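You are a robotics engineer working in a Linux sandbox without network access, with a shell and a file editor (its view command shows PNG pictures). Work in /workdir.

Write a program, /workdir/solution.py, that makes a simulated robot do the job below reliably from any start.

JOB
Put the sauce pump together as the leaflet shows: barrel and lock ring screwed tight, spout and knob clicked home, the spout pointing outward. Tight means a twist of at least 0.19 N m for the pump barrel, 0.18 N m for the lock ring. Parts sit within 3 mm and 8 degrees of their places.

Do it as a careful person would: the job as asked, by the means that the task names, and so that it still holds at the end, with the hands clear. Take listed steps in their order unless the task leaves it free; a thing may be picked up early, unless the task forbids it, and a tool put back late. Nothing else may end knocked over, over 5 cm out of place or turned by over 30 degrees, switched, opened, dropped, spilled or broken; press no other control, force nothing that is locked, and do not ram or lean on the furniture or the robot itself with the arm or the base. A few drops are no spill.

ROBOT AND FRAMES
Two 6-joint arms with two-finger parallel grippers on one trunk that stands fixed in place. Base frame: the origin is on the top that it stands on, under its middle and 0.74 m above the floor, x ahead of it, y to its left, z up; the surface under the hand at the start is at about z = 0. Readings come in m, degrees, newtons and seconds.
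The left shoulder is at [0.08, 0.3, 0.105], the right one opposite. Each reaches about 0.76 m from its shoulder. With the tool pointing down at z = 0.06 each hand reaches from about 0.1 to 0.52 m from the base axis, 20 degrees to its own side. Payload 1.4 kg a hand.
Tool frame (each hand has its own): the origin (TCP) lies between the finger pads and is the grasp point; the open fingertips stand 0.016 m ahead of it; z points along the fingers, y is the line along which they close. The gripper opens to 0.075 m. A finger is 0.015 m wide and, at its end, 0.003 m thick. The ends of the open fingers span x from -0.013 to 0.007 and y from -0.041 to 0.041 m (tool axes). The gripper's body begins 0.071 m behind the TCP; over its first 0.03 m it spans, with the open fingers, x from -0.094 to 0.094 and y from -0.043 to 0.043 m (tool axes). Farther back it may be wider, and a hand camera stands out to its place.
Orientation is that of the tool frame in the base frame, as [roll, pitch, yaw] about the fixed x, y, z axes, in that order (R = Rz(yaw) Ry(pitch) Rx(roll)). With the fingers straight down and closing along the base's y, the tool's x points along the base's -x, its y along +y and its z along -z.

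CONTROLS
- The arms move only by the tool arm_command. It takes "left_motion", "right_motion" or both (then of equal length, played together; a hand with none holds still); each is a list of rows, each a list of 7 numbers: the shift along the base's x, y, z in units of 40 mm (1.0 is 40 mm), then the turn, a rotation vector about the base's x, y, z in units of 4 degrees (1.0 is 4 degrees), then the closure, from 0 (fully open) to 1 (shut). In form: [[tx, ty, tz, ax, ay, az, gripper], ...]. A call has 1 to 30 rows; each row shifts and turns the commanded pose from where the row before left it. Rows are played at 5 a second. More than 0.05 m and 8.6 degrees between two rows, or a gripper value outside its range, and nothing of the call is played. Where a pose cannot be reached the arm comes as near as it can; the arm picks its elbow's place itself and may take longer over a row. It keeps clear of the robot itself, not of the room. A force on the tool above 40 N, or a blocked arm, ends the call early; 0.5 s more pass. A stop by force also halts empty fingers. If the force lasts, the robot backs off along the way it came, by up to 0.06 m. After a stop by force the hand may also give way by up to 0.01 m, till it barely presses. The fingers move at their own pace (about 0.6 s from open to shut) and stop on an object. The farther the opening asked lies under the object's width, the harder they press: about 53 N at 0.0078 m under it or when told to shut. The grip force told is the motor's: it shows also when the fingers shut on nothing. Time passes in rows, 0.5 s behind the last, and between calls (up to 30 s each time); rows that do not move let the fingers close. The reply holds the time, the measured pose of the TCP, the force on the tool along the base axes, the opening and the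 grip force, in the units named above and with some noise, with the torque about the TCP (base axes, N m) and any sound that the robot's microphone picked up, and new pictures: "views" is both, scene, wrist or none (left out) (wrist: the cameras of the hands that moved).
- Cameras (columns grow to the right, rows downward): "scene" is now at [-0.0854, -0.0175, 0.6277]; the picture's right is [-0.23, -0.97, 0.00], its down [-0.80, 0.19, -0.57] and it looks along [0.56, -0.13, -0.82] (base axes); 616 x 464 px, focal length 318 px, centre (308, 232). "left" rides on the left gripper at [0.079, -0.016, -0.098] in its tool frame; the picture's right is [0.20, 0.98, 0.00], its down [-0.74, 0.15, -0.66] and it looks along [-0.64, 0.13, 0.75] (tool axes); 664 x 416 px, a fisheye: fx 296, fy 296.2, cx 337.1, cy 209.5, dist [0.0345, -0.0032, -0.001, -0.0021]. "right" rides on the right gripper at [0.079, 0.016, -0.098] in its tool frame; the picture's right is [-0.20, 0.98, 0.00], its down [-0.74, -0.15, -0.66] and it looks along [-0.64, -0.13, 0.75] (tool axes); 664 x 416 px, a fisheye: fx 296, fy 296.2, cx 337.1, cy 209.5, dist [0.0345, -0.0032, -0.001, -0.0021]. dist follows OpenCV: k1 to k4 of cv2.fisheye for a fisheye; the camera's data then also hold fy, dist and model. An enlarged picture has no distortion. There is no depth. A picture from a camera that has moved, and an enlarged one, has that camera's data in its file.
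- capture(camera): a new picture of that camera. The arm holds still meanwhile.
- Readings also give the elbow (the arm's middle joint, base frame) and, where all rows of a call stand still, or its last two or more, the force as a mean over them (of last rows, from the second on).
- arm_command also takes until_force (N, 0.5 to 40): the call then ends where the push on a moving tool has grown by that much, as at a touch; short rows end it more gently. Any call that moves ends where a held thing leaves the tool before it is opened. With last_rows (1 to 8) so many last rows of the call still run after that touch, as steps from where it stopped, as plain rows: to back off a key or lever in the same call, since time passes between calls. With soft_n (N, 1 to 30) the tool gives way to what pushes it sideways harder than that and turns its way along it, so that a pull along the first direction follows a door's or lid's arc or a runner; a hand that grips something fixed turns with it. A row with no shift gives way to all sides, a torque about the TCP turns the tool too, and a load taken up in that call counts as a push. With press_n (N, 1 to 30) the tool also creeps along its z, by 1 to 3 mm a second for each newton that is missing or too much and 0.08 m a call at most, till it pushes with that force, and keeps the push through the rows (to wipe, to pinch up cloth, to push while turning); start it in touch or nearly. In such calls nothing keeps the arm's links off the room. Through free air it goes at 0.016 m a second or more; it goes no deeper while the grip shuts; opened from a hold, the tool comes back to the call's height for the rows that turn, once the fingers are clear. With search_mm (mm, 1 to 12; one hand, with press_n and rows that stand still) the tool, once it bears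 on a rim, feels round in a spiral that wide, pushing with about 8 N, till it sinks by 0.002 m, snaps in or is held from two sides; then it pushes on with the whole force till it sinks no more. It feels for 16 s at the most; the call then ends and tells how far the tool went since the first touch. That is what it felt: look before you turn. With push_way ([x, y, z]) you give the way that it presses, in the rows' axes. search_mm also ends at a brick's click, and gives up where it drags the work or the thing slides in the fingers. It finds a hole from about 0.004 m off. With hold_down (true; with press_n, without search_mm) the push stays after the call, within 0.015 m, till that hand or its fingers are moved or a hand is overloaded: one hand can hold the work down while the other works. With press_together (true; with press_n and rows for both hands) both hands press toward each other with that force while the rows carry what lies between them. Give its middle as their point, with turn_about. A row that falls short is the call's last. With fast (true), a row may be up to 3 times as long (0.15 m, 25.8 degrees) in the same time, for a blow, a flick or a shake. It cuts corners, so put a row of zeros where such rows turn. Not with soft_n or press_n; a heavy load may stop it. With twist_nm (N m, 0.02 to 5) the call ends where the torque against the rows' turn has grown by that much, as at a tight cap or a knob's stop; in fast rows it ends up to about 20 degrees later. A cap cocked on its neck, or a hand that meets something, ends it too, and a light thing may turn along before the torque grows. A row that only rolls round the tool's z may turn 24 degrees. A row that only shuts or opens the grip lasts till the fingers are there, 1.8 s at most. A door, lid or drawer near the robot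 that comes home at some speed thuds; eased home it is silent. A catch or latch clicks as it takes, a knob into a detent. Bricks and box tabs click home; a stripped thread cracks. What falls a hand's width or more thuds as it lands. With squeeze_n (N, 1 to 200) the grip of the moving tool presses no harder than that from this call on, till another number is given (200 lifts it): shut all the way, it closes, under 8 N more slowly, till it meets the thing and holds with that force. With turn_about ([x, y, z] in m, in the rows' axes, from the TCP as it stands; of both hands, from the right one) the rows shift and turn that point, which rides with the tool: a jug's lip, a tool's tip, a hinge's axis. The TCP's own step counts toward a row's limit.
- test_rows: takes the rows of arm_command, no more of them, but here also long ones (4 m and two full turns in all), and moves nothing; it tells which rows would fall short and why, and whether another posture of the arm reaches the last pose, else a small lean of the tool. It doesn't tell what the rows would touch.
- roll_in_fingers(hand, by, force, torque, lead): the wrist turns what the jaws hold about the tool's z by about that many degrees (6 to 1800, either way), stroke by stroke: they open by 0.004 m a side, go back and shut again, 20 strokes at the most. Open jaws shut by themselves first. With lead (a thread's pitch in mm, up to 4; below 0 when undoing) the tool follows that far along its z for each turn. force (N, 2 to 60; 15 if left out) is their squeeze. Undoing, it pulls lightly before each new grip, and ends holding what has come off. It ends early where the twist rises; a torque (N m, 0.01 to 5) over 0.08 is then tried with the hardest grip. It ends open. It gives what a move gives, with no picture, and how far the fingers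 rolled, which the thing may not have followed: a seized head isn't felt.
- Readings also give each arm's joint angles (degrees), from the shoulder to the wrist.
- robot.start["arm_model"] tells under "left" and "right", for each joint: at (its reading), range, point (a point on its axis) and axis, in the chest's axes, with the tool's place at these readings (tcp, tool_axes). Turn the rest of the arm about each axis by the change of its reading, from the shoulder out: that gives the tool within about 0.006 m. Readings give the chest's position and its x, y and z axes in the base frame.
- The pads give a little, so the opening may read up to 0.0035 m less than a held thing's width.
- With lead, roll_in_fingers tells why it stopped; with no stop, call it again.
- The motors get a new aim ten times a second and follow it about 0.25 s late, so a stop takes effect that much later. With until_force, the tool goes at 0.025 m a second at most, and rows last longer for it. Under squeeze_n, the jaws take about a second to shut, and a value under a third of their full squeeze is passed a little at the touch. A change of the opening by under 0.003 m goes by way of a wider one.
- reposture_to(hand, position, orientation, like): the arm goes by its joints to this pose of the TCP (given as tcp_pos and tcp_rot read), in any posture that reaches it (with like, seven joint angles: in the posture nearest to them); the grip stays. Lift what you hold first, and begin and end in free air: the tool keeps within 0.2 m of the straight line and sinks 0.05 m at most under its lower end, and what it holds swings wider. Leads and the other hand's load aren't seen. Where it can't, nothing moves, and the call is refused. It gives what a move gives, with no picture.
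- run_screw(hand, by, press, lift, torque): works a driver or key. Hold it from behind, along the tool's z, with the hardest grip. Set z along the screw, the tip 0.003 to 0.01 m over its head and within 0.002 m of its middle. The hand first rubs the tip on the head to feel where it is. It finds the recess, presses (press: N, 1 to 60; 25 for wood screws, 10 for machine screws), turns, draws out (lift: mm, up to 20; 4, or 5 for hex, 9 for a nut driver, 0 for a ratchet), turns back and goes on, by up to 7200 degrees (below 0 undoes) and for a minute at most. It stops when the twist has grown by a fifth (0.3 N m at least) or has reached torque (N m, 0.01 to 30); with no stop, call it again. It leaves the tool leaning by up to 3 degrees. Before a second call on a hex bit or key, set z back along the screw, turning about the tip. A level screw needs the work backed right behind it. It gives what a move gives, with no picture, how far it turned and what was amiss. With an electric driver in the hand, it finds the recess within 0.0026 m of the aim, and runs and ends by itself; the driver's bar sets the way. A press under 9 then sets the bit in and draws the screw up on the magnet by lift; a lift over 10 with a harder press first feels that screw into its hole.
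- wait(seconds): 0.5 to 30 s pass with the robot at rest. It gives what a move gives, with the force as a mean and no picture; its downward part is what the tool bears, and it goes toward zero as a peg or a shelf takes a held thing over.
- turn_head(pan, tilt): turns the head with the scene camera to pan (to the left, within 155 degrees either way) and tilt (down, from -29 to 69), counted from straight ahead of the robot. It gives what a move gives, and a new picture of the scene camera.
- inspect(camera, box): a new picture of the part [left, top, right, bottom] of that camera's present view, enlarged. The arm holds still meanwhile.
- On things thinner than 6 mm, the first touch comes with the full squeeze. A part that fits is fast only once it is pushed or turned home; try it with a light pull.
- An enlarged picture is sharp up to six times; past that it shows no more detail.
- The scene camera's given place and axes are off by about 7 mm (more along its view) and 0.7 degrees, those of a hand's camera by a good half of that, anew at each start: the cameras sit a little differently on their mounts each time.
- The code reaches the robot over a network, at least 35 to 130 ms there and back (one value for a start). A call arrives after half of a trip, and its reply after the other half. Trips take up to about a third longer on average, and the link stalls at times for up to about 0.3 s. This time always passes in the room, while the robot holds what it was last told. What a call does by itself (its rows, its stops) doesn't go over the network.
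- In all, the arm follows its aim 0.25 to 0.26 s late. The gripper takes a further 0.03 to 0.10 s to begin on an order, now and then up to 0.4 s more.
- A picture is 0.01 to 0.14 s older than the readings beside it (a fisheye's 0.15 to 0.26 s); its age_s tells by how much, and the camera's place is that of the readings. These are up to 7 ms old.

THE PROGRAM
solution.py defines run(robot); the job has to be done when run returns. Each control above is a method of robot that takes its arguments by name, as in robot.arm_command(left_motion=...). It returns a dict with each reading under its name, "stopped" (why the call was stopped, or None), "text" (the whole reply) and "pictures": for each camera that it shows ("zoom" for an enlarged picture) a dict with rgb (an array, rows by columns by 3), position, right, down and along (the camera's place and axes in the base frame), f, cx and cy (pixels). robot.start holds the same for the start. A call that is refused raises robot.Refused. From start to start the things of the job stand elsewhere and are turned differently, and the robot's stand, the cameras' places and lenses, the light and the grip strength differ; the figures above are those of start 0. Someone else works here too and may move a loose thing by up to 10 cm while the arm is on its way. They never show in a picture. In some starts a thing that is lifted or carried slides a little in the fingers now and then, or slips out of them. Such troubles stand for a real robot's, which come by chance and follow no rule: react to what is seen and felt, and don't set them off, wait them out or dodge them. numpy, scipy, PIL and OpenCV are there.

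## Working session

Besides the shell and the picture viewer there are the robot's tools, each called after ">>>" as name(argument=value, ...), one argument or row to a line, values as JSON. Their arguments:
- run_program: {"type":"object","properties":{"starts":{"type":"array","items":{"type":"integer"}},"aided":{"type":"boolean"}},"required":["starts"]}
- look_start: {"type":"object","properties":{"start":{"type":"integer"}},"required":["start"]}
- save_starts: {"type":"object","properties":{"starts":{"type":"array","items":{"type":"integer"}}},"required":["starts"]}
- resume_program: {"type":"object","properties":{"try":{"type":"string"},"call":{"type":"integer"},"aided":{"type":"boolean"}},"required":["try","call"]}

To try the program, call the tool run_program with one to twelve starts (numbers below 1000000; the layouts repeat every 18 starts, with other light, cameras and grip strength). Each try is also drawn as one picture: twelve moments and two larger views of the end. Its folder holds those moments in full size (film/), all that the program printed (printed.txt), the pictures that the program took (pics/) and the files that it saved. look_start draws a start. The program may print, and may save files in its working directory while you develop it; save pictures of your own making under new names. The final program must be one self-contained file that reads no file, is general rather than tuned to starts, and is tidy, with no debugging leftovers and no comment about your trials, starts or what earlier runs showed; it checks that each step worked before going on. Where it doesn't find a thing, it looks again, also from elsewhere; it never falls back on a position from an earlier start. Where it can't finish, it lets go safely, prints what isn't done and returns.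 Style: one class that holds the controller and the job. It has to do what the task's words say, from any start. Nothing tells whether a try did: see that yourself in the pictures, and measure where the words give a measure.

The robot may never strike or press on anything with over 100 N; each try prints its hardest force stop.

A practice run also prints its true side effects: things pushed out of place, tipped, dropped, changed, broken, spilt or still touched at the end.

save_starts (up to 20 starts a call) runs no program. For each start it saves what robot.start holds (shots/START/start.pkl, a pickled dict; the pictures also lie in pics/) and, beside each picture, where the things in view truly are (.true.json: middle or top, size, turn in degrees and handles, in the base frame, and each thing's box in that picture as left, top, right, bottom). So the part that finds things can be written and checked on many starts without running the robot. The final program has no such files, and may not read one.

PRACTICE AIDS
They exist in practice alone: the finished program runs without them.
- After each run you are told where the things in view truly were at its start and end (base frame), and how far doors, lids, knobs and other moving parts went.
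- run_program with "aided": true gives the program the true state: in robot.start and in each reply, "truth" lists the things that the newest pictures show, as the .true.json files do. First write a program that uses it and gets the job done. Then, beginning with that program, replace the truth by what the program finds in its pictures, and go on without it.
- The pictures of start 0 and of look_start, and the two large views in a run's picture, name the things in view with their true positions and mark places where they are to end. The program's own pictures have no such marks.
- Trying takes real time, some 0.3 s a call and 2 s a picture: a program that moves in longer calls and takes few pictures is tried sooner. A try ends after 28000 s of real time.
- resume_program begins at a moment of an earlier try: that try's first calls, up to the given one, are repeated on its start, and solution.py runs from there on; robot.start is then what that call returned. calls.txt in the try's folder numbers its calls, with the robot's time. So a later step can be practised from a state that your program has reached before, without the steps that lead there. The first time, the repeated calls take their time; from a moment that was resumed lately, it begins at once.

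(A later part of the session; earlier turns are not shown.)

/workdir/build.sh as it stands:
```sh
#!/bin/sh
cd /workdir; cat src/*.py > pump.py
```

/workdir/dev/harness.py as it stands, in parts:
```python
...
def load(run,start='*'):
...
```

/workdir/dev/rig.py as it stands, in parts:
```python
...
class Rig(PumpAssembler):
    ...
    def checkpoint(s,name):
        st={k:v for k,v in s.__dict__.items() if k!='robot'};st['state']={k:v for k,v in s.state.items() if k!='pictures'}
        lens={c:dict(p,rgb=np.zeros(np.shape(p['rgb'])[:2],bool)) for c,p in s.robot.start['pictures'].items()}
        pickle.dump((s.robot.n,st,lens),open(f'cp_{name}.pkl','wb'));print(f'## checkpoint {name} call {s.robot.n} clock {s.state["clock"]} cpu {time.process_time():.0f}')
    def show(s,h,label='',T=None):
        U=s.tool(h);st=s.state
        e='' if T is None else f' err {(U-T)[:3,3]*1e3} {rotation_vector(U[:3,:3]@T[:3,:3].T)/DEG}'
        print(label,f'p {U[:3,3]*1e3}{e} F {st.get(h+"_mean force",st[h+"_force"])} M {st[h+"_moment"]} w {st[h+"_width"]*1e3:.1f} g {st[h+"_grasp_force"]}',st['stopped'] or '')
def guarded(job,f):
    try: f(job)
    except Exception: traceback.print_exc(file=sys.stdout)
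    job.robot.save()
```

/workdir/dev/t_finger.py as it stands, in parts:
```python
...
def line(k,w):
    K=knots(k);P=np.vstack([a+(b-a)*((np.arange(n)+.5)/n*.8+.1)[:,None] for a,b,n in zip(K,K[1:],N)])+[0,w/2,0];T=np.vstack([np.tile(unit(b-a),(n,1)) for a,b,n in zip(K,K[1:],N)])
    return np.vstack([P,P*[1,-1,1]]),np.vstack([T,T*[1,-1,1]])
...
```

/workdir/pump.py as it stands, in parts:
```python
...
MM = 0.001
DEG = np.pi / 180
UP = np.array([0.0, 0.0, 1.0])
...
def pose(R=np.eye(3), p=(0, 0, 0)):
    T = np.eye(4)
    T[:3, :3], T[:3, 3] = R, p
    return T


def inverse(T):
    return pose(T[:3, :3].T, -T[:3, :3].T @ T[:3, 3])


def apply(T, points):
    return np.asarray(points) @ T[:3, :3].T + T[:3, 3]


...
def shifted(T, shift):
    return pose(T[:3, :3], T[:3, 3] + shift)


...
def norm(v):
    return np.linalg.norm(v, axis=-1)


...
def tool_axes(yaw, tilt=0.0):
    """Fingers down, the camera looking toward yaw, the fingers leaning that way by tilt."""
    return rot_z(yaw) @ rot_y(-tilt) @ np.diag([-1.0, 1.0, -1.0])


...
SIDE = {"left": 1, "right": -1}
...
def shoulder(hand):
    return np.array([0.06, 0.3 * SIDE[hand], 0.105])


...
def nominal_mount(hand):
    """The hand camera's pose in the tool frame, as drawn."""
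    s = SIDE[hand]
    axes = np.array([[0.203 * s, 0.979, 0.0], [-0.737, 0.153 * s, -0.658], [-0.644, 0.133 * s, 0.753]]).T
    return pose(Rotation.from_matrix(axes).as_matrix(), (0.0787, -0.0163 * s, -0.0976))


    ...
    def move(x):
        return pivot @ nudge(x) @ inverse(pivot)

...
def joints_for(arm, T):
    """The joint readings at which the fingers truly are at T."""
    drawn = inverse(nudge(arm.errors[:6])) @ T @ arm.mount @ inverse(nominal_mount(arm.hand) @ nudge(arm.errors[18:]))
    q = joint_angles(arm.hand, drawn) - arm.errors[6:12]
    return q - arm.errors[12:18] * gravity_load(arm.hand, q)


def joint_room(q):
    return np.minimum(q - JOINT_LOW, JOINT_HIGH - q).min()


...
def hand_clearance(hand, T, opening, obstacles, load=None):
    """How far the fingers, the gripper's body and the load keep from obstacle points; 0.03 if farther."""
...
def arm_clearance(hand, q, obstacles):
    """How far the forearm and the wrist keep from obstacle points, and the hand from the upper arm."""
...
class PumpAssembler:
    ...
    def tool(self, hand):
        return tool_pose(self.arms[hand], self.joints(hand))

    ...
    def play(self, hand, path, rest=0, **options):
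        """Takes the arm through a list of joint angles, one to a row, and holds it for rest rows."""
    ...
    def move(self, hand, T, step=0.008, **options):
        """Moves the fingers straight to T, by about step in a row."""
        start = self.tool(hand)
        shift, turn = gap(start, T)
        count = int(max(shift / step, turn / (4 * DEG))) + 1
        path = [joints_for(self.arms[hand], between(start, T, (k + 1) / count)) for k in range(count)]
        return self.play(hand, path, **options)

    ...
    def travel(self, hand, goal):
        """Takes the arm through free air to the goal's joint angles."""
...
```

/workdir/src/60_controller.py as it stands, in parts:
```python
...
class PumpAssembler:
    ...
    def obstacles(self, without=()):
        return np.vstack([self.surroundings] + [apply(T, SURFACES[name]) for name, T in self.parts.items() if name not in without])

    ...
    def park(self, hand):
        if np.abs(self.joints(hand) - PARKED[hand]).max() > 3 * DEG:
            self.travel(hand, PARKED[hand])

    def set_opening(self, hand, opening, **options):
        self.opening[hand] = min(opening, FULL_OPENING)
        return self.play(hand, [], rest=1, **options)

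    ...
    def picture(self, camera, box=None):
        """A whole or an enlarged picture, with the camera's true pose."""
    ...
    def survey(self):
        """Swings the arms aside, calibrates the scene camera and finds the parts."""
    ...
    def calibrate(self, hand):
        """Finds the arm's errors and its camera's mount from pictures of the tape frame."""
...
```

>>> run_program(
  starts=[0],
  aided=true,
)

```text
start 0: the program ran to its end; ended at 141 s after 65 calls; force stops 0; side effects: none; picture: runs/008_start0/film.png
truly, at the start (base frame, m): valve foot middle [0.172, 0.018, 0.022], turned -99.0 degrees; large ball middle [0.241, -0.008, 0.01], turned -103.0 degrees; small ball middle [0.322, -0.217, 0.007], turned 2.0 degrees; return spring middle [0.173, -0.191, 0.018], turned -171.0 degrees; plunger middle [0.254, -0.063, 0.05], turned -151.0 degrees; lid gasket middle [0.319, 0.005, 0.004], turned 174.0 degrees; pump lid middle [0.426, 0.031, 0.007], turned -89.0 degrees; portion collar middle [0.406, -0.236, 0.005], turned -87.0 degrees; portion collar middle [0.352, -0.323, 0.005], turned 129.0 degrees; pump barrel middle [0.283, 0.142, 0.05], turned 43.0 degrees; spout tube middle [0.403, -0.129, 0.068], turned 6.0 degrees; lock ring middle [0.521, -0.269, 0.009], turned 26.0 degrees; plunger knob middle [0.273, -0.35, 0.012], turned 17.0 degrees; jet strainer middle [0.391, -0.453, 0.016], turned 90.0 degrees; jet strainer middle [0.347, -0.453, 0.016], turned 90.0 degrees; jet strainer middle [0.303, -0.453, 0.016], turned 90.0 degrees
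truly, at the end (base frame, m): valve foot middle [0.172, 0.018, 0.022], turned -99.0 degrees; large ball middle [0.241, -0.008, 0.01], turned -103.0 degrees; small ball middle [0.322, -0.217, 0.007], turned 2.0 degrees; return spring middle [0.173, -0.191, 0.018], turned -171.0 degrees; plunger middle [0.254, -0.063, 0.05], turned -151.0 degrees; lid gasket middle [0.319, 0.005, 0.004], turned 174.0 degrees; pump lid middle [0.426, 0.031, 0.007], turned -89.0 degrees; portion collar middle [0.406, -0.236, 0.005], turned -87.0 degrees; portion collar middle [0.352, -0.323, 0.005], turned 129.0 degrees; pump barrel middle [0.283, 0.142, 0.05], turned 43.0 degrees; spout tube middle [0.403, -0.129, 0.068], turned 6.0 degrees; lock ring middle [0.521, -0.269, 0.009], turned 26.0 degrees; plunger knob middle [0.273, -0.35, 0.012], turned 17.0 degrees; jet strainer middle [0.259, -0.497, 0.016], turned 90.0 degrees; jet strainer middle [0.259, -0.453, 0.016], turned 90.0 degrees; spray header middle [0.305, -0.72, 0.02], turned -90.0 degrees
lid 0.9165471350661611 [0.43 0.06]
stand 0.8025423254875604 [ 0.38 -0.13]
spout 0.668988644700852 [ 0.37 -0.13]
barrel 0.7168354721583222 [0.28 0.14]
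foot 0.7490019109257653 [0.18 0.04]
plunger 0.7994306883222819 [ 0.25 -0.06]
gasket 0.9657950343751545 [0.32 0.  ]
knob 0.8138416970994066 [ 0.27 -0.35]
ring 0.7285369289258609 [ 0.52 -0.27]
collar 0.8769938880589296 [ 0.41 -0.24]
second collar 0.8203953230517366 [ 0.35 -0.32]
spring 0.5412300286952112 [ 0.17 -0.19]
large ball 0.6451092297007942 [ 0.24 -0.01]
small ball 0.6233846956613946 [ 0.32 -0.22]
right 11 [ 0.01 -0.   -0.01  0.   -0.02  0.   -0.01  0.01  0.02  0.03 -0.03 -0.05 -0.    0.    0.   -0.    0.01 -0.    0.    0.   -0.01  0.   -0.   -0.01]
left 11 [-0.    0.   -0.01  0.   -0.02  0.    0.    0.01 -0.04 -0.    0.01 -0.02 -0.    0.    0.01 -0.01  0.02 -0.   -0.    0.01 -0.    0.    0.   -0.  ]
## checkpoint cal call 65 clock 140.7 cpu 33
```

```bash
cd /workdir && cat > solution.py <<'EOF'
import sys; sys.path.insert(0,'/workdir/dev')
from rig import *
def go(j):
    h='left';A=j.arms[h]
    T=pose(tool_axes(0,0),(0.3,0.3,0.05))
    j.travel(h,joints_for(A,T));j.show(h,'arrive',T)
    for k in range(4): j.move(h,T,rest=1);j.show(h,'settle',T)
    for ax in range(3):
        for d in (.4,.4,.4,.4,.4,-.4,-.4,-.4,-.4,-.4):
            U=j.tool(h);j.move(h,shifted(U,np.eye(3)[ax]*d*MM),rest=1);V=j.tool(h)
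            print(ax,d,(V-U)[:3,3]*1e3,j.state[h+'_force'],end=' | ' )
        print()
    T=pose(tool_axes(0,0),(0.3,0.3,0.018))
    j.move(h,T,rest=1);j.show(h,'low',T)
    for k in range(12):
        j.move(h,shifted(j.tool(h),-UP*MM),rest=3);j.show(h,'down')
    for k in range(12):
        j.move(h,shifted(j.tool(h),UP*MM),rest=3);j.show(h,'up')
    j.move(h,shifted(T,UP*.01),rest=1)
    r=j.move(h,shifted(T,-UP*.02),0.002,until_force=4);j.show(h,'until');print(r['text'])
    for k in range(2): j.play(h,[],rest=3);j.show(h,'rest')
    for k in range(4): j.move(h,shifted(j.tool(h),UP*MM),rest=3);j.show(h,'up')
    r=j.play(h,[],rest=15,press_n=10);j.show(h,'press');print(r['text'])
    for k in range(2): j.play(h,[],rest=3);j.show(h,'rest')
    for k in range(6): j.move(h,shifted(j.tool(h),UP*MM),rest=3);j.show(h,'up')
    j.move(h,shifted(T,UP*.03),rest=1)
def run(robot): guarded(Rig(robot,(8,'cal')),go)
EOF
```

```text
(no output)
```

>>> resume_program(
  try="008_start0",
  call=65,
  aided=true,
)

```text
start 0: the program ran to its end; ended at 245 s after 78 calls; force stops 0; side effects: none; picture: runs/009_start0/film.png
truly, at the start (base frame, m): valve foot middle [0.172, 0.018, 0.022], turned -99.0 degrees; large ball middle [0.241, -0.008, 0.01], turned -103.0 degrees; small ball middle [0.322, -0.217, 0.007], turned 2.0 degrees; return spring middle [0.173, -0.191, 0.018], turned -171.0 degrees; plunger middle [0.254, -0.063, 0.05], turned -151.0 degrees; lid gasket middle [0.319, 0.005, 0.004], turned 174.0 degrees; pump lid middle [0.426, 0.031, 0.007], turned -89.0 degrees; portion collar middle [0.406, -0.236, 0.005], turned -87.0 degrees; portion collar middle [0.352, -0.323, 0.005], turned 129.0 degrees; pump barrel middle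 [0.283, 0.142, 0.05], turned 43.0 degrees; spout tube middle [0.403, -0.129, 0.068], turned 6.0 degrees; lock ring middle [0.521, -0.269, 0.009], turned 26.0 degrees; plunger knob middle [0.273, -0.35, 0.012], turned 17.0 degrees; jet strainer middle [0.391, -0.453, 0.016], turned 90.0 degrees; jet strainer middle [0.347, -0.453, 0.016], turned 90.0 degrees; jet strainer middle [0.303, -0.453, 0.016], turned 90.0 degrees
truly, at the end (base frame, m): valve foot middle [0.172, 0.018, 0.022], turned -99.0 degrees; large ball middle [0.241, -0.008, 0.01], turned -103.0 degrees; return spring middle [0.173, -0.191, 0.018], turned -171.0 degrees; plunger middle [0.254, -0.063, 0.05], turned -151.0 degrees; lid gasket middle [0.319, 0.005, 0.004], turned 174.0 degrees; pump lid middle [0.426, 0.031, 0.007], turned -89.0 degrees; portion collar middle [0.406, -0.236, 0.005], turned -87.0 degrees; portion collar middle [0.352, -0.323, 0.005], turned 129.0 degrees; pump barrel middle [0.283, 0.142, 0.05], turned 43.0 degrees; spout tube middle [0.403, -0.129, 0.068], turned 6.0 degrees; lock ring middle [0.521, -0.269, 0.009], turned 26.0 degrees; plunger knob middle [0.273, -0.35, 0.012], turned 17.0 degrees; jet strainer middle [0.259, -0.497, 0.016], turned 90.0 degrees; jet strainer middle [0.259, -0.453, 0.016], turned 90.0 degrees; spray header middle [0.305, -0.72, 0.02], turned -90.0 degrees; jet strainer middle [0.303, -0.497, 0.016], turned 90.0 degrees
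about the tool's z of: [120.0, -120.0]
chest position: [-0.0001, 0.0002, 0.1049]
chest axes: [[1.0, 0.0, 0.0], [0.0, 1.0, 0.0], [0.0, 0.0, 1.0]]
head pan, tilt: [-0.1, 59.9]
stopped in row 6 (left hand): the force on the tool changed by as much as was asked; the commanded pose now lies on the row's line, as far along as the tool got
rest p [297.58 300.26  17.45] F [-0.32, -0.36, 1.73] M [0.1, -0.02, -0.02] w 75.1 g 0.0 
rest p [297.68 300.26  17.45] F [-0.11, -0.42, 1.88] M [0.06, 0.0, -0.02] w 75.1 g 0.1 
up p [297.68 300.26  17.45] F [0.06, -0.19, 1.73] M [0.05, -0.04, -0.02] w 75.1 g 0.0 
up p [297.57 300.26  17.85] F [-0.29, -0.1, -0.86] M [0.0, 0.0, 0.01] w 75.1 g 0.0 
up p [297.62 299.44  19.24] F [0.14, 0.27, -1.1] M [0.03, -0.04, -0.05] w 75.1 g 0.1 
up p [297.61 299.54  19.44] F [-0.03, 0.11, -1.0] M [-0.01, 0.01, -0.03] w 75.1 g 0.0 
press p [297.6  299.84  16.85] F [2.21, -0.4, 10.22] M [0.14, -0.09, 0.03] w 74.9 g 0.0 
clock: 232.2
left_tcp_pos: [0.2944, 0.2996, 0.0151]
left_tcp_rot: [179.6, -1.7, 179.0]
left_force: [2.9, -0.1, 11.0]
left_mean force: [2.21, -0.4, 10.22]
left_moment: [0.14, -0.09, 0.03]
left_width: 0.0749
left_grasp_force: 0.0
left_joint angles: [0.5, 8.6, 0.0, 121.5, 51.6, 90.4, -0.5]
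left_elbow: [0.1223, 0.2989, 0.3643]
right_tcp_pos: [-0.0279, -0.6257, 0.2467]
right_tcp_rot: [-179.4, 24.1, 75.2]
right_force: [0.1, 0.4, -0.3]
right_mean force: [0.2, 0.49, -0.51]
right_moment: [-0.04, -0.02, 0.01]
right_width: 0.0751
right_grasp_force: 0.1
right_joint angles: [-104.8, 7.9, 0.0, 68.1, 79.9, 90.5, 0.0]
right_elbow: [0.0488, -0.3532, 0.3679]
left joints allow a turn about the tool's z of: [120.0, -120.0]
chest position: [-0.0001, 0.0002, 0.1049]
chest axes: [[1.0, 0.0, 0.0001], [0.0, 1.0, 0.0001], [-0.0001, -0.0001, 1.0]]
head pan, tilt: [-0.1, 59.9]
rest p [297.6  299.84  16.85] F [2.74, -0.3, 10.97] M [0.1, -0.09, 0.04] w 74.9 g 0.1 
rest p [297.6  299.84  16.85] F [2.57, -0.03, 11.21] M [0.1, -0.1, 0.02] w 74.9 g 0.0 
up p [297.6  299.84  16.85] F [2.51, -0.13, 11.04] M [0.03, -0.11, -0.02] w 74.9 g 0.0 
up p [297.68 300.04  17.15] F [-0.96, -0.27, 4.48] M [0.09, -0.09, -0.03] w 74.9 g 0.1 
up p [297.57 300.15  17.15] F [2.37, -1.0, 4.28] M [0.17, -0.06, -0.04] w 75.0 g 0.1 
up p [297.57 299.64  17.35] F [-0.69, 0.04, 0.35] M [0.01, -0.04, 0.0] w 75.1 g 0.0 
up p [297.94 299.74  18.15] F [-0.82, 0.14, -0.34] M [0.01, -0.02, -0.01] w 75.1 g 0.0 
up p [297.51 300.14  18.94] F [1.44, -0.11, -0.6] M [-0.01, 0.0, 0.0] w 75.1 g 0.1
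```

```bash
cd /workdir && head -62 runs/009_start0/printed.txt; sed -n 60,80p runs/009_start0/calls.txt; python3 - <<'EOF'
import pickle
L=pickle.load(open('/workdir/runs/009_start0/log.pkl','rb'))
print(L['log'][-12]['reply'].keys())
EOF
```

```text
resumed at 65 drift 0.0010770329614269278
arrive p [300.52 300.55  48.53] err [ 0.52  0.55 -1.47] [-0.01  0.31  0.18] F [2.5, -0.1, -0.4] M [0.04, 0.01, -0.03] w 75.1 g 0.2 
settle p [300.15 300.77  49.54] err [ 0.15  0.77 -0.46] [-0.12 -0.09  0.18] F [1.2, 0.2, -0.3] M [-0.02, 0.01, 0.02] w 75.1 g 0.0 
settle p [299.84 299.75  49.83] err [-0.16 -0.25 -0.17] [-0.12 -0.09  0.08] F [0.7, -0.1, 0.2] M [-0.03, -0.01, -0.01] w 75.1 g 0.0 
settle p [300.02 300.12  50.22] err [0.02 0.12 0.22] [ 0.08 -0.09 -0.12] F [-0.1, 0.1, 0.7] M [0.02, 0.05, -0.03] w 75.1 g 0.0 
settle p [299.72 300.42  50.22] err [-0.28  0.42  0.22] [ 0.08 -0.09 -0.12] F [0.4, 0.2, -0.1] M [0.0, 0.0, 0.06] w 75.1 g 0.0 
0 0.4 [ 0.9  -0.71  0.  ] [-1.7, -0.5, 0.7] | 0 0.4 [0. 0. 0.] [-1.7, 0.4, -0.4] | 0 0.4 [0. 0. 0.] [-0.7, 0.9, 0.0] | 0 0.4 [ 0.43  0.51 -0.59] [1.1, -0.9, 0.4] | 0 0.4 [0. 0. 0.] [0.4, -0.8, 0.4] | 0 -0.4 [ 0.   0.1 -0.1] [0.4, 0.2, 0.4] | 0 -0.4 [-0.77 -0.1  -1.  ] [1.0, -0.3, 0.3] | 0 -0.4 [-0.09 -0.   -0.  ] [0.3, -0.6, 0.3] | 0 -0.4 [0. 0. 0.] [0.7, -0.3, 0.0] | 0 -0.4 [-1.5  -0.01  0.09] [1.5, -0.3, 0.8] | 
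1 0.4 [0. 0. 0.] [0.4, 0.5, -0.8] | 1 0.4 [ 0.3   0.61 -0.1 ] [-0.7, -0.7, 0.1] | 1 0.4 [0. 0. 0.] [0.1, 0.0, -0.1] | 1 0.4 [-0.09  1.01 -0.1 ] [0.6, -0.6, 0.1] | 1 0.4 [0.  0.1 0. ] [0.8, -0.6, -0.1] | 1 -0.4 [0. 0. 0.] [0.3, -0.7, -0.3] | 1 -0.4 [0. 0. 0.] [1.0, -0.8, 0.0] | 1 -0.4 [-0.9  -0.21  0.09] [1.8, -0.3, -1.1] | 1 -0.4 [-0.   -1.02 -0.  ] [0.6, -0.2, -0.2] | 1 -0.4 [0. 0. 0.] [1.1, -0.1, -0.4] | 
2 0.4 [0. 0. 0.] [0.1, 0.2, 0.3] | 2 0.4 [ 0.88 -0.3   1.1 ] [-2.4, 1.2, -1.3] | 2 0.4 [ 0.51  0.1  -0.1 ] [-1.0, -0.5, 0.0] | 2 0.4 [-0.1  0.1  0.1] [0.3, 0.0, -1.0] | 2 0.4 [ 0.   0.  -0.1] [0.3, -0.7, 0.6] | 2 -0.4 [-0.47 -0.81 -0.5 ] [0.6, 0.4, 1.3] | 2 -0.4 [ 0.21  0.2  -0.4 ] [0.3, -0.3, 1.2] | 2 -0.4 [-1.63  0.61 -1.5 ] [0.6, 0.3, -0.2] | 2 -0.4 [0. 0. 0.] [1.3, 0.5, -0.4] | 2 -0.4 [0. 0. 0.] [1.1, 0.2, -0.4] | 
low p [299.18 300.35  18.66] err [-0.82  0.35  0.66] [0.08 0.03 0.18] F [-0.1, 0.2, 0.7] M [-0.02, 0.03, -0.04] w 75.1 g 0.1 
down p [299.02 300.45  17.66] F [-0.2, -0.07, 0.87] M [0.01, 0.01, -0.03] w 75.1 g 0.0 
down p [298.94 300.54  17.16] F [0.9, 0.05, 5.91] M [0.19, -0.04, -0.04] w 75.0 g 0.0 
down p [299.04 300.74  17.06] F [1.81, -0.48, 7.42] M [0.13, -0.01, 0.01] w 75.0 g 0.1 
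down p [299.05 300.84  16.87] F [2.56, -0.13, 11.1] M [0.06, 0.05, -0.02] w 75.0 g 0.1 
down p [298.96 300.23  16.46] F [3.66, 1.03, 13.96] M [-0.11, 0.02, -0.01] w 75.0 g 0.0 
down p [298.87 299.93  16.26] F [3.7, 1.85, 17.75] M [-0.28, 0.04, 0.06] w 75.0 g 0.0 
down p [298.58 299.83  16.06] F [4.08, 2.81, 20.56] M [-0.49, 0.06, 0.06] w 75.0 g 0.0 
down p [297.23 299.82  15.45] F [3.49, 0.64, 22.59] M [-0.13, 0.02, -0.01] w 75.0 g 0.0 
down p [296.57 300.64  14.85] F [4.07, 0.46, 25.79] M [-0.14, 0.02, -0.03] w 75.0 g 0.0 
down p [296.47 300.15  14.75] F [4.13, 1.29, 27.06] M [-0.23, -0.01, 0.03] w 75.0 g 0.1 
down p [296.21 300.25  14.15] F [4.47, 1.11, 28.15] M [-0.17, 0.06, -0.01] w 75.0 g 0.0 
down p [295.85 300.56  13.26] F [4.49, 0.25, 28.81] M [-0.12, 0.03, 0.0] w 75.0 g 0.0 
up p [295.92 300.66  13.66] F [4.49, 0.03, 28.53] M [-0.04, 0.06, -0.03] w 75.0 g 0.2 
up p [296.18 299.74  14.26] F [2.57, 0.43, 26.06] M [-0.09, 0.0, -0.01] w 75.0 g 0.1 
up p [296.43 299.94  14.86] F [2.96, 0.9, 25.13] M [-0.13, -0.01, 0.01] w 75.0 g 0.0 
up p [296.43 299.94  14.86] F [2.83, 1.2, 24.91] M [-0.15, 0.04, 0.02] w 75.0 g 0.0 
up p [296.51 300.13  15.06] F [4.17, 0.15, 22.24] M [-0.08, 0.08, -0.02] w 75.0 g 0.0 
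up p [297.94 300.23  16.17] F [2.75, 0.29, 21.65] M [-0.05, 0.02, 0.01] w 75.0 g 0.1 
up p [298.12 300.23  16.37] F [4.07, -0.06, 19.89] M [0.0, 0.08, 0.04] w 75.0 g 0.0 
up p [298.31 299.62  16.67] F [2.25, 1.0, 15.94] M [-0.1, -0.01, 0.05] w 75.0 g 0.0 
up p [298.4  299.52  16.87] F [0.96, 1.91, 11.54] M [-0.21, -0.01, 0.08] w 75.0 g 0.2 
up p [298.4  299.52  16.87] F [0.59, 2.24, 11.83] M [-0.26, -0.04, 0.07] w 75.0 g 0.0 
up p [298.4  299.52  16.87] F [0.82, 1.99, 11.88] M [-0.3, -0.05, 0.03] w 75.0 g 0.1 
up p [298.39 299.82  17.07] F [-0.42, 0.57, 8.02] M [-0.14, -0.04, 0.0] w 75.0 g 0.1 
until p [297.58 300.37  17.45] F [-0.4, -0.5, 2.0] M [0.1, -0.05, -0.05] w 75.1 g 0.1 stopped in row 6 (left hand): the force on the tool changed by as much as was asked; the commanded pose now lies on the row's line, as far along as the tool got
clock: 220.4
left_tcp_pos: [0.2944, 0.3001, 0.0157]
left_tcp_rot: [179.7, -1.7, 179.1]
left_force: [-0.4, -0.5, 2.0]
left_moment: [0.1, -0.05, -0.05]
left_width: 0.0751
left_grasp_force: 0.1
left_joint angles: [0.3, 8.5, 0.0, 121.4, 51.7, 90.4, -0.6]
left_elbow: [0.117, 0.3001, 0.3641]
right_tcp_pos: [-0.0278, -0.6256, 0.2466]
right_tcp_rot: [-179.4, 24.1, 75.2]
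right_force: [-0.5, 1.0, -1.2]
right_moment: [0.05, 0.01, 0.04]
right_width: 0.0751
right_grasp_force: 0.1
right_joint angles: [-104.8, 7.9, 0.0, 68.2, 79.9, 90.5, 0.0]
right_elbow: [0.0488, -0.3532, 0.3679]
left joints allow a turn about the tool's z of: [120.0, -120.0]
chest position: [-0.0001, 0.0002, 0.1049]
chest axes: [[1.0, 0.0, 0.0], [0.0, 1.0, 0.0], [0.0, 0.0, 1.0]]
head pan, tilt: [-0.1, 59.9]
stopped in row 6 (left hand): the force on the tool changed by as much as was asked; the commanded pose now lies on the row's line, as far along as the tool got
rest p [297.58 300.26  17.45] F [-0.32, -0.36, 1.73] M [0.1, -0.02, -0.02] w 75.1 g 0.0 
rest p [297.68 300.26  17.45] F [-0.11, -0.42, 1.88] M [0.06, 0.0, -0.02] w 75.1 g 0.1 
up p [297.68 300.26  17.45] F [0.06, -0.19, 1.73] M [0.05, -0.04, -0.02] w 75.1 g 0.0 
up p [297.57 300.26  17.85] F [-0.29, -0.1, -0.86] M [0.0, 0.0, 0.01] w 75.1 g 0.0 
up p [297.62 299.44  19.24] F [0.14, 0.27, -1.1] M [0.03, -0.04, -0.05] w 75.1 g 0.1 
60 126.0 s arm_command
61 126.1 s capture
62 129.9 s arm_command
63 130.0 s capture
64 139.1 s arm_command
65 139.9 s arm_command
66 146.1 s arm_command
67 147.2 s arm_command
68 148.2 s arm_command
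69 149.2 s arm_command
70 150.3 s arm_command
71 151.3 s arm_command
72 152.3 s arm_command
73 153.3 s arm_command
74 154.3 s arm_command
75 155.4 s arm_command
76 156.4 s arm_command
77 157.4 s arm_command
78 158.5 s arm_command
79 159.5 s arm_command
80 160.5 s arm_command
dict_keys(['stopped', 'text', 'clock', 'left_tcp_pos', 'left_tcp_rot', 'left_force', 'left_mean force', 'left_moment', 'left_width', 'left_grasp_force', 'left_joint angles', 'left_elbow', 'right_tcp_pos', 'right_tcp_rot', 'right_force', 'right_mean force', 'right_moment', 'right_width', 'right_grasp_force', 'right_joint angles', 'right_elbow', "left joints allow a turn about the tool's z of", 'chest position', 'chest axes', 'head pan, tilt', 'truth', 'pictures'])
```

```bash
cd /workdir && sed -i '/print(name, score/d;/print(hand, len(pictures)/d' src/60_controller.py && ./build.sh && cat > solution.py <<'EOF'
import sys; sys.path.insert(0,'/workdir/dev')
from rig import *
def go(j):
    j.survey()
    for h in ('right','left'): j.calibrate(h)
    j.checkpoint('cal')
    rng=np.random.default_rng(1);out=[]
    for h in SIDE:
        A=j.arms[h];n=0;j.set_opening(h,0.03);ob=j.obstacles();line=[]
        while n<6:
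            p=np.array([rng.uniform(.15,.45),SIDE[h]*rng.uniform(-.05,.35),0]);d=p-shoulder(h);tilt=(0,20)[n%2]
            T=pose(tool_axes(np.arctan2(d[1],d[0])+rng.uniform(-1,1),tilt*DEG),p+UP*.016)
            qs=[joints_for(A,shifted(T,UP*z)) for z in (0,.03)]
            if min(joint_room(q) for q in qs)<3*DEG or hand_clearance(h,T,.03,ob)<.025 or arm_clearance(h,qs[0],ob)<.02: continue
            j.travel(h,qs[1]);j.move(h,shifted(T,UP*.008),rest=1);j.robot.tag='low '+h;j.picture(h);n+=1
            j.move(h,shifted(T,-UP*.008),0.001,until_force=4);U=j.tool(h)
            z=apply(U,[(x,y*.017,.016) for x in(-.0075,.0075) for y in(-1,1)])[:,2].min()
            line.append(f"{tilt}:{z*1e3:.1f}(F{j.state[h+'_force'][2]:.0f} r{norm(d[:2]):.2f})");out.append((h,U,z))
            j.move(h,shifted(T,UP*.03))
        print(h,*line,(inverse(nominal_mount(h))@A.mount)[:3,3]*1e3);j.park(h)
    j.robot.extra['touch']=out
def run(robot): guarded(Rig(robot),go)
EOF
```

```text
(no output)
```

>>> run_program(
  starts=[1,2,3,4,5,6],
  aided=true,
)

```text
start 1: the program ran to its end; ended at 276 s after 132 calls; force stops 0; side effects: none; picture: runs/010_start1/film.png
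truly, at the start (base frame, m): valve foot middle [0.092, 0.024, 0.022], turned -84.0 degrees; large ball middle [0.457, -0.112, 0.01], turned 165.0 degrees; return spring middle [0.324, 0.254, 0.018], turned 120.0 degrees; plunger middle [0.393, 0.336, 0.05], turned -78.0 degrees; lid gasket middle [0.235, 0.356, 0.004], turned -82.0 degrees; pump lid middle [0.412, 0.216, 0.007], turned -92.0 degrees; portion collar middle [0.388, -0.167, 0.005], turned -70.0 degrees; portion collar middle [0.31, 0.098, 0.005], turned 8.0 degrees; pump barrel middle [0.341, 0.503, 0.05], turned 44.0 degrees; spout tube middle [0.398, 0.028, 0.068], turned 37.0 degrees; lock ring middle [0.242, 0.111, 0.009], turned -104.0 degrees; plunger knob middle [0.312, 0.147, 0.012], turned -10.0 degrees; jet strainer middle [0.391, -0.297, 0.016], turned 90.0 degrees; jet strainer middle [0.391, -0.253, 0.016], turned 90.0 degrees; jet strainer middle [0.347, -0.297, 0.016], turned 90.0 degrees; jet strainer middle [0.347, -0.253, 0.016], turned 90.0 degrees
truly, at the end (base frame, m): valve foot middle [0.092, 0.024, 0.022], turned -84.0 degrees; large ball middle [0.457, -0.112, 0.01], turned 165.0 degrees; small ball middle [0.203, -0.133, 0.007], turned -128.0 degrees; return spring middle [0.324, 0.254, 0.018], turned 120.0 degrees; plunger middle [0.393, 0.336, 0.05], turned -78.0 degrees; lid gasket middle [0.235, 0.356, 0.004], turned -82.0 degrees; pump lid middle [0.412, 0.216, 0.007], turned -92.0 degrees; portion collar middle [0.388, -0.167, 0.005], turned -70.0 degrees; portion collar middle [0.31, 0.098, 0.005], turned 8.0 degrees; pump barrel middle [0.341, 0.503, 0.05], turned 44.0 degrees; spout tube middle [0.398, 0.028, 0.068], turned 37.0 degrees; lock ring middle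 [0.242, 0.111, 0.009], turned -104.0 degrees; plunger knob middle [0.312, 0.147, 0.012], turned -10.0 degrees; kitchen scale middle [-0.26, -0.97, 0.169], turned 180.0 degrees; spray header middle [0.305, -0.52, 0.02], turned -90.0 degrees
## checkpoint cal call 64 clock 138.6 cpu 35
left 0:-0.5(F2 r0.33) 20:-1.1(F2 r0.14) 0:-0.1(F0 r0.35) 20:-1.1(F1 r0.18) 0:-0.1(F1 r0.13) 20:-0.9(F0 r0.27) [2.32 3.78 0.2 ]
right 0:0.3(F-0 r0.30) 20:-1.1(F2 r0.25) 0:0.2(F1 r0.29) 20:-0.5(F1 r0.36) 0:3.4(F0 r0.35) 20:-0.3(F0 r0.38) [-1.58 -6.95 -2.01]

start 2: the program ran to its end; ended at 268 s after 129 calls; force stops 0; side effects: none; picture: runs/010_start2/film.png
truly, at the start (base frame, m): valve foot middle [0.139, 0.083, 0.022], turned -96.0 degrees; large ball middle [0.172, -0.049, 0.01], turned 118.0 degrees; small ball middle [0.295, -0.04, 0.007], turned -74.0 degrees; return spring middle [0.178, -0.105, 0.018], turned -111.0 degrees; plunger middle [0.454, 0.206, 0.05], turned 48.0 degrees; lid gasket middle [0.332, 0.041, 0.004], turned 168.0 degrees; pump lid middle [0.403, -0.084, 0.007], turned 9.0 degrees; portion collar middle [0.228, -0.088, 0.005], turned -74.0 degrees; portion collar middle [0.318, -0.267, 0.005], turned 172.0 degrees; pump barrel middle [0.212, 0.198, 0.05], turned -109.0 degrees; spout tube middle [0.41, -0.205, 0.068], turned 0.0 degrees; lock ring middle [0.414, -0.289, 0.009], turned 174.0 degrees; plunger knob middle [0.317, -0.329, 0.012], turned -163.0 degrees; drying block middle [0.33, -0.205, 0.017], turned -90.0 degrees; jet strainer middle [0.391, -0.453, 0.016], turned 90.0 degrees; jet strainer middle [0.347, -0.453, 0.016], turned 90.0 degrees
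truly, at the end (base frame, m): valve foot middle [0.139, 0.083, 0.022], turned -96.0 degrees; large ball middle [0.172, -0.049, 0.01], turned 118.0 degrees; return spring middle [0.178, -0.105, 0.018], turned -111.0 degrees; plunger middle [0.454, 0.206, 0.05], turned 48.0 degrees; lid gasket middle [0.332, 0.041, 0.004], turned 168.0 degrees; pump lid middle [0.403, -0.084, 0.007], turned 9.0 degrees; portion collar middle [0.228, -0.088, 0.005], turned -74.0 degrees; portion collar middle [0.318, -0.267, 0.005], turned 172.0 degrees; pump barrel middle [0.212, 0.198, 0.05], turned -109.0 degrees; spout tube middle [0.41, -0.205, 0.068], turned 0.0 degrees; lock ring middle [0.414, -0.289, 0.009], turned 174.0 degrees; plunger knob middle [0.317, -0.329, 0.012], turned -163.0 degrees; jet strainer middle [0.259, -0.497, 0.016], turned 90.0 degrees; jet strainer middle [0.259, -0.453, 0.016], turned 90.0 degrees; spray header middle [0.305, -0.72, 0.02], turned -90.0 degrees; jet strainer middle [0.303, -0.497, 0.016], turned 90.0 degrees
## checkpoint cal call 64 clock 140.0 cpu 34
left 0:1.1(F1 r0.25) 20:0.8(F1 r0.44) 0:6.3(F-0 r0.39) 20:-0.1(F2 r0.29) 0:1.3(F1 r0.33) 20:0.7(F2 r0.35) [-0.14  1.35  3.15]
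right 0:6.6(F-0 r0.46) 20:-0.9(F1 r0.50) 0:0.4(F0 r0.30) 20:-1.2(F3 r0.36) 0:0.8(F2 r0.18) 20:-0.0(F0 r0.14) [ 0.45 -0.79 -0.1 ]

start 3: the program ran to its end; ended at 263 s after 132 calls; force stops 0; side effects: none; picture: runs/010_start3/film.png
truly, at the start (base frame, m): valve foot middle [0.464, 0.354, 0.022], turned 74.0 degrees; large ball middle [0.313, -0.046, 0.01], turned 102.0 degrees; small ball middle [0.331, 0.14, 0.007], turned 60.0 degrees; return spring middle [0.146, 0.094, 0.018], turned -84.0 degrees; plunger middle [0.258, 0.377, 0.05], turned -100.0 degrees; lid gasket middle [0.189, -0.019, 0.004], turned -144.0 degrees; pump lid middle [0.435, 0.159, 0.007], turned -81.0 degrees; portion collar middle [0.216, 0.146, 0.005], turned 33.0 degrees; portion collar middle [0.226, 0.071, 0.005], turned -170.0 degrees; pump barrel middle [0.07, 0.149, 0.05], turned -98.0 degrees; spout tube middle [0.427, -0.14, 0.068], turned -5.0 degrees; lock ring middle [0.274, 0.21, 0.009], turned -100.0 degrees; plunger knob middle [0.338, 0.08, 0.012], turned -109.0 degrees; jet strainer middle [0.391, -0.353, 0.016], turned 90.0 degrees; jet strainer middle [0.347, -0.353, 0.016], turned 90.0 degrees; jet strainer middle [0.391, -0.397, 0.016], turned 90.0 degrees
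truly, at the end (base frame, m): valve foot middle [0.464, 0.354, 0.022], turned 74.0 degrees; large ball middle [0.313, -0.046, 0.01], turned 102.0 degrees; return spring middle [0.146, 0.094, 0.018], turned -84.0 degrees; plunger middle [0.258, 0.377, 0.05], turned -100.0 degrees; lid gasket middle [0.189, -0.019, 0.004], turned -144.0 degrees; pump lid middle [0.435, 0.159, 0.007], turned -81.0 degrees; portion collar middle [0.216, 0.146, 0.005], turned 33.0 degrees; portion collar middle [0.226, 0.071, 0.005], turned -170.0 degrees; pump barrel middle [0.07, 0.149, 0.05], turned -98.0 degrees; spout tube middle [0.427, -0.14, 0.068], turned -5.0 degrees; lock ring middle [0.274, 0.21, 0.009], turned -100.0 degrees; plunger knob middle [0.338, 0.08, 0.012], turned -109.0 degrees; spray header middle [0.305, -0.62, 0.02], turned -90.0 degrees; jet strainer middle [0.259, -0.397, 0.016], turned 90.0 degrees
## checkpoint cal call 64 clock 137.8 cpu 33
left 0:0.5(F0 r0.37) 20:4.4(F0 r0.43) 0:1.1(F1 r0.31) 20:3.4(F-1 r0.48) 0:6.6(F-1 r0.41) 20:4.5(F1 r0.46) [-1.3   3.26  1.16]
right 0:7.9(F0 r0.42) 20:-0.9(F2 r0.23) 0:-0.9(F1 r0.24) 20:-0.8(F1 r0.22) 0:-1.2(F-1 r0.21) 20:-1.1(F-1 r0.18) [ 2.95 -1.32 -8.62]

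start 4: the program ran to its end; ended at 271 s after 130 calls; force stops 0; side effects: none; picture: runs/010_start4/film.png
truly, at the start (base frame, m): valve foot middle [0.258, 0.014, 0.022], turned 73.0 degrees; large ball middle [0.181, -0.294, 0.01], turned -118.0 degrees; small ball middle [0.399, -0.11, 0.007], turned 90.0 degrees; return spring middle [0.29, 0.111, 0.018], turned 134.0 degrees; plunger middle [0.384, 0.287, 0.05], turned -32.0 degrees; lid gasket middle [0.201, 0.212, 0.004], turned 65.0 degrees; pump lid middle [0.369, 0.072, 0.007], turned -92.0 degrees; portion collar middle [0.18, -0.041, 0.005], turned -172.0 degrees; portion collar middle [0.181, 0.008, 0.005], turned 122.0 degrees; pump barrel middle [0.292, 0.219, 0.05], turned 48.0 degrees; spout tube middle [0.331, -0.173, 0.068], turned 1.0 degrees; lock ring middle [0.003, -0.127, 0.009], turned 60.0 degrees; plunger knob middle [0.364, -0.041, 0.012], turned -44.0 degrees; jet strainer middle [0.341, -0.403, 0.016], turned 90.0 degrees; jet strainer middle [0.297, -0.403, 0.016], turned 90.0 degrees; jet strainer middle [0.341, -0.447, 0.016], turned 90.0 degrees
truly, at the end (base frame, m): valve foot middle [0.258, 0.014, 0.022], turned 73.0 degrees; large ball middle [0.181, -0.294, 0.01], turned -118.0 degrees; return spring middle [0.29, 0.111, 0.018], turned 134.0 degrees; plunger middle [0.384, 0.287, 0.05], turned -32.0 degrees; lid gasket middle [0.201, 0.212, 0.004], turned 65.0 degrees; pump lid middle [0.369, 0.072, 0.007], turned -92.0 degrees; portion collar middle [0.18, -0.041, 0.005], turned -172.0 degrees; portion collar middle [0.181, 0.008, 0.005], turned 122.0 degrees; pump barrel middle [0.292, 0.219, 0.05], turned 48.0 degrees; spout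 tube middle [0.331, -0.173, 0.068], turned 1.0 degrees; lock ring middle [0.003, -0.127, 0.009], turned 60.0 degrees; plunger knob middle [0.364, -0.041, 0.012], turned -44.0 degrees; spray header middle [0.255, -0.67, 0.02], turned -90.0 degrees; jet strainer middle [0.209, -0.447, 0.016], turned 90.0 degrees; jet strainer middle [0.209, -0.403, 0.016], turned 90.0 degrees; jet strainer middle [0.253, -0.447, 0.016], turned 90.0 degrees
## checkpoint cal call 64 clock 134.1 cpu 32
left 0:2.0(F2 r0.16) 20:-0.2(F1 r0.20) 0:6.6(F0 r0.38) 20:-0.2(F0 r0.24) 0:1.2(F2 r0.23) 20:-0.5(F1 r0.21) [2.61 0.44 2.77]
right 0:-0.4(F2 r0.22) 20:-0.0(F2 r0.30) 0:1.6(F1 r0.22) 20:-2.2(F1 r0.26) 0:1.5(F1 r0.22) 20:0.4(F2 r0.30) [ 2.06 -2.74  6.42]

start 5: the program ran to its end; ended at 279 s after 131 calls; force stops 0; side effects: none; picture: runs/010_start5/film.png
truly, at the start (base frame, m): valve foot middle [0.298, 0.014, 0.022], turned -136.0 degrees; large ball middle [0.198, 0.149, 0.01], turned 86.0 degrees; small ball middle [0.336, 0.17, 0.007], turned -145.0 degrees; return spring middle [0.497, 0.331, 0.018], turned -135.0 degrees; plunger middle [0.304, 0.31, 0.05], turned -173.0 degrees; lid gasket middle [0.138, 0.044, 0.004], turned 102.0 degrees; pump lid middle [0.443, 0.137, 0.007], turned -88.0 degrees; portion collar middle [0.186, -0.04, 0.005], turned -126.0 degrees; portion collar middle [0.215, -0.211, 0.005], turned 174.0 degrees; pump barrel middle [0.281, 0.173, 0.05], turned -167.0 degrees; spout tube middle [0.449, -0.13, 0.068], turned 2.0 degrees; lock ring middle [0.42, -0.025, 0.009], turned -109.0 degrees; plunger knob middle [0.268, -0.271, 0.012], turned 168.0 degrees; jet strainer middle [0.391, -0.353, 0.016], turned 90.0 degrees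; jet strainer middle [0.347, -0.353, 0.016], turned 90.0 degrees; jet strainer middle [0.391, -0.397, 0.016], turned 90.0 degrees
truly, at the end (base frame, m): valve foot middle [0.298, 0.014, 0.022], turned -136.0 degrees; large ball middle [0.198, 0.149, 0.01], turned 86.0 degrees; return spring middle [0.497, 0.331, 0.018], turned -135.0 degrees; plunger middle [0.304, 0.31, 0.05], turned -173.0 degrees; lid gasket middle [0.138, 0.044, 0.004], turned 102.0 degrees; pump lid middle [0.443, 0.137, 0.007], turned -88.0 degrees; portion collar middle [0.186, -0.04, 0.005], turned -126.0 degrees; portion collar middle [0.215, -0.211, 0.005], turned 174.0 degrees; pump barrel middle [0.281, 0.173, 0.05], turned -167.0 degrees; spout tube middle [0.449, -0.13, 0.068], turned 2.0 degrees; lock ring middle [0.42, -0.025, 0.009], turned -109.0 degrees; plunger knob middle [0.268, -0.271, 0.012], turned 168.0 degrees; spray header middle [0.305, -0.62, 0.02], turned -90.0 degrees; jet strainer middle [0.259, -0.397, 0.016], turned 90.0 degrees
## checkpoint cal call 64 clock 136.6 cpu 35
left 0:1.2(F2 r0.24) 20:0.6(F1 r0.34) 0:1.2(F1 r0.26) 20:0.5(F3 r0.37) 0:1.4(F1 r0.27) 20:-0.5(F1 r0.23) [-2.02 -1.48  7.58]
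right 0:5.9(F-0 r0.36) 20:-0.5(F2 r0.22) 0:0.5(F2 r0.26) 20:-0.6(F1 r0.19) 0:0.5(F0 r0.22) 20:0.0(F1 r0.35) [ 0.87 -0.72 -3.09]

start 6: the program ran to its end; ended at 279 s after 130 calls; force stops 0; side effects: none; picture: runs/010_start6/film.png
truly, at the start (base frame, m): valve foot middle [0.271, -0.071, 0.022], turned -32.0 degrees; large ball middle [0.146, -0.152, 0.01], turned 158.0 degrees; small ball middle [0.269, -0.249, 0.007], turned 14.0 degrees; return spring middle [0.35, 0.016, 0.018], turned -166.0 degrees; plunger middle [0.43, -0.008, 0.05], turned 22.0 degrees; lid gasket middle [0.153, 0.044, 0.004], turned 123.0 degrees; pump lid middle [0.389, 0.089, 0.007], turned 1.0 degrees; portion collar middle [0.41, -0.299, 0.005], turned 63.0 degrees; portion collar middle [0.436, -0.243, 0.005], turned 92.0 degrees; pump barrel middle [0.275, 0.208, 0.05], turned 132.0 degrees; spout tube middle [0.443, -0.182, 0.068], turned -4.0 degrees; lock ring middle [0.405, 0.233, 0.009], turned -112.0 degrees; plunger knob middle [0.172, -0.205, 0.012], turned 81.0 degrees; drying block middle [0.363, -0.176, 0.017], turned -94.0 degrees; jet strainer middle [0.391, -0.453, 0.016], turned 90.0 degrees; jet strainer middle [0.347, -0.453, 0.016], turned 90.0 degrees
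truly, at the end (base frame, m): valve foot middle [0.271, -0.071, 0.022], turned -32.0 degrees; large ball middle [0.146, -0.152, 0.01], turned 158.0 degrees; return spring middle [0.35, 0.016, 0.018], turned -166.0 degrees; plunger middle [0.43, -0.008, 0.05], turned 22.0 degrees; lid gasket middle [0.153, 0.044, 0.004], turned 123.0 degrees; pump lid middle [0.389, 0.089, 0.007], turned 1.0 degrees; portion collar middle [0.41, -0.299, 0.005], turned 63.0 degrees; portion collar middle [0.436, -0.243, 0.005], turned 92.0 degrees; pump barrel middle [0.275, 0.208, 0.05], turned 132.0 degrees; spout tube middle [0.443, -0.182, 0.068], turned -4.0 degrees; lock ring middle [0.405, 0.233, 0.009], turned -112.0 degrees; plunger knob middle [0.172, -0.205, 0.012], turned 81.0 degrees; jet strainer middle [0.259, -0.497, 0.016], turned 90.0 degrees; jet strainer middle [0.259, -0.453, 0.016], turned 90.0 degrees; spray header middle [0.305, -0.72, 0.02], turned -90.0 degrees; jet strainer middle [0.303, -0.497, 0.016], turned 90.0 degrees
## checkpoint cal call 64 clock 137.0 cpu 34
left 0:-1.3(F1 r0.25) 20:-1.2(F2 r0.29) 0:-0.9(F0 r0.24) 20:-1.0(F2 r0.26) 0:-0.7(F-0 r0.16) 20:-1.4(F1 r0.24) [-1.08  2.54  4.35]
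right 0:0.8(F1 r0.36) 20:-0.0(F0 r0.40) 0:2.0(F-0 r0.29) 20:-1.1(F0 r0.22) 0:1.0(F1 r0.38) 20:-0.8(F1 r0.21) [0.7  0.21 4.2 ]
```

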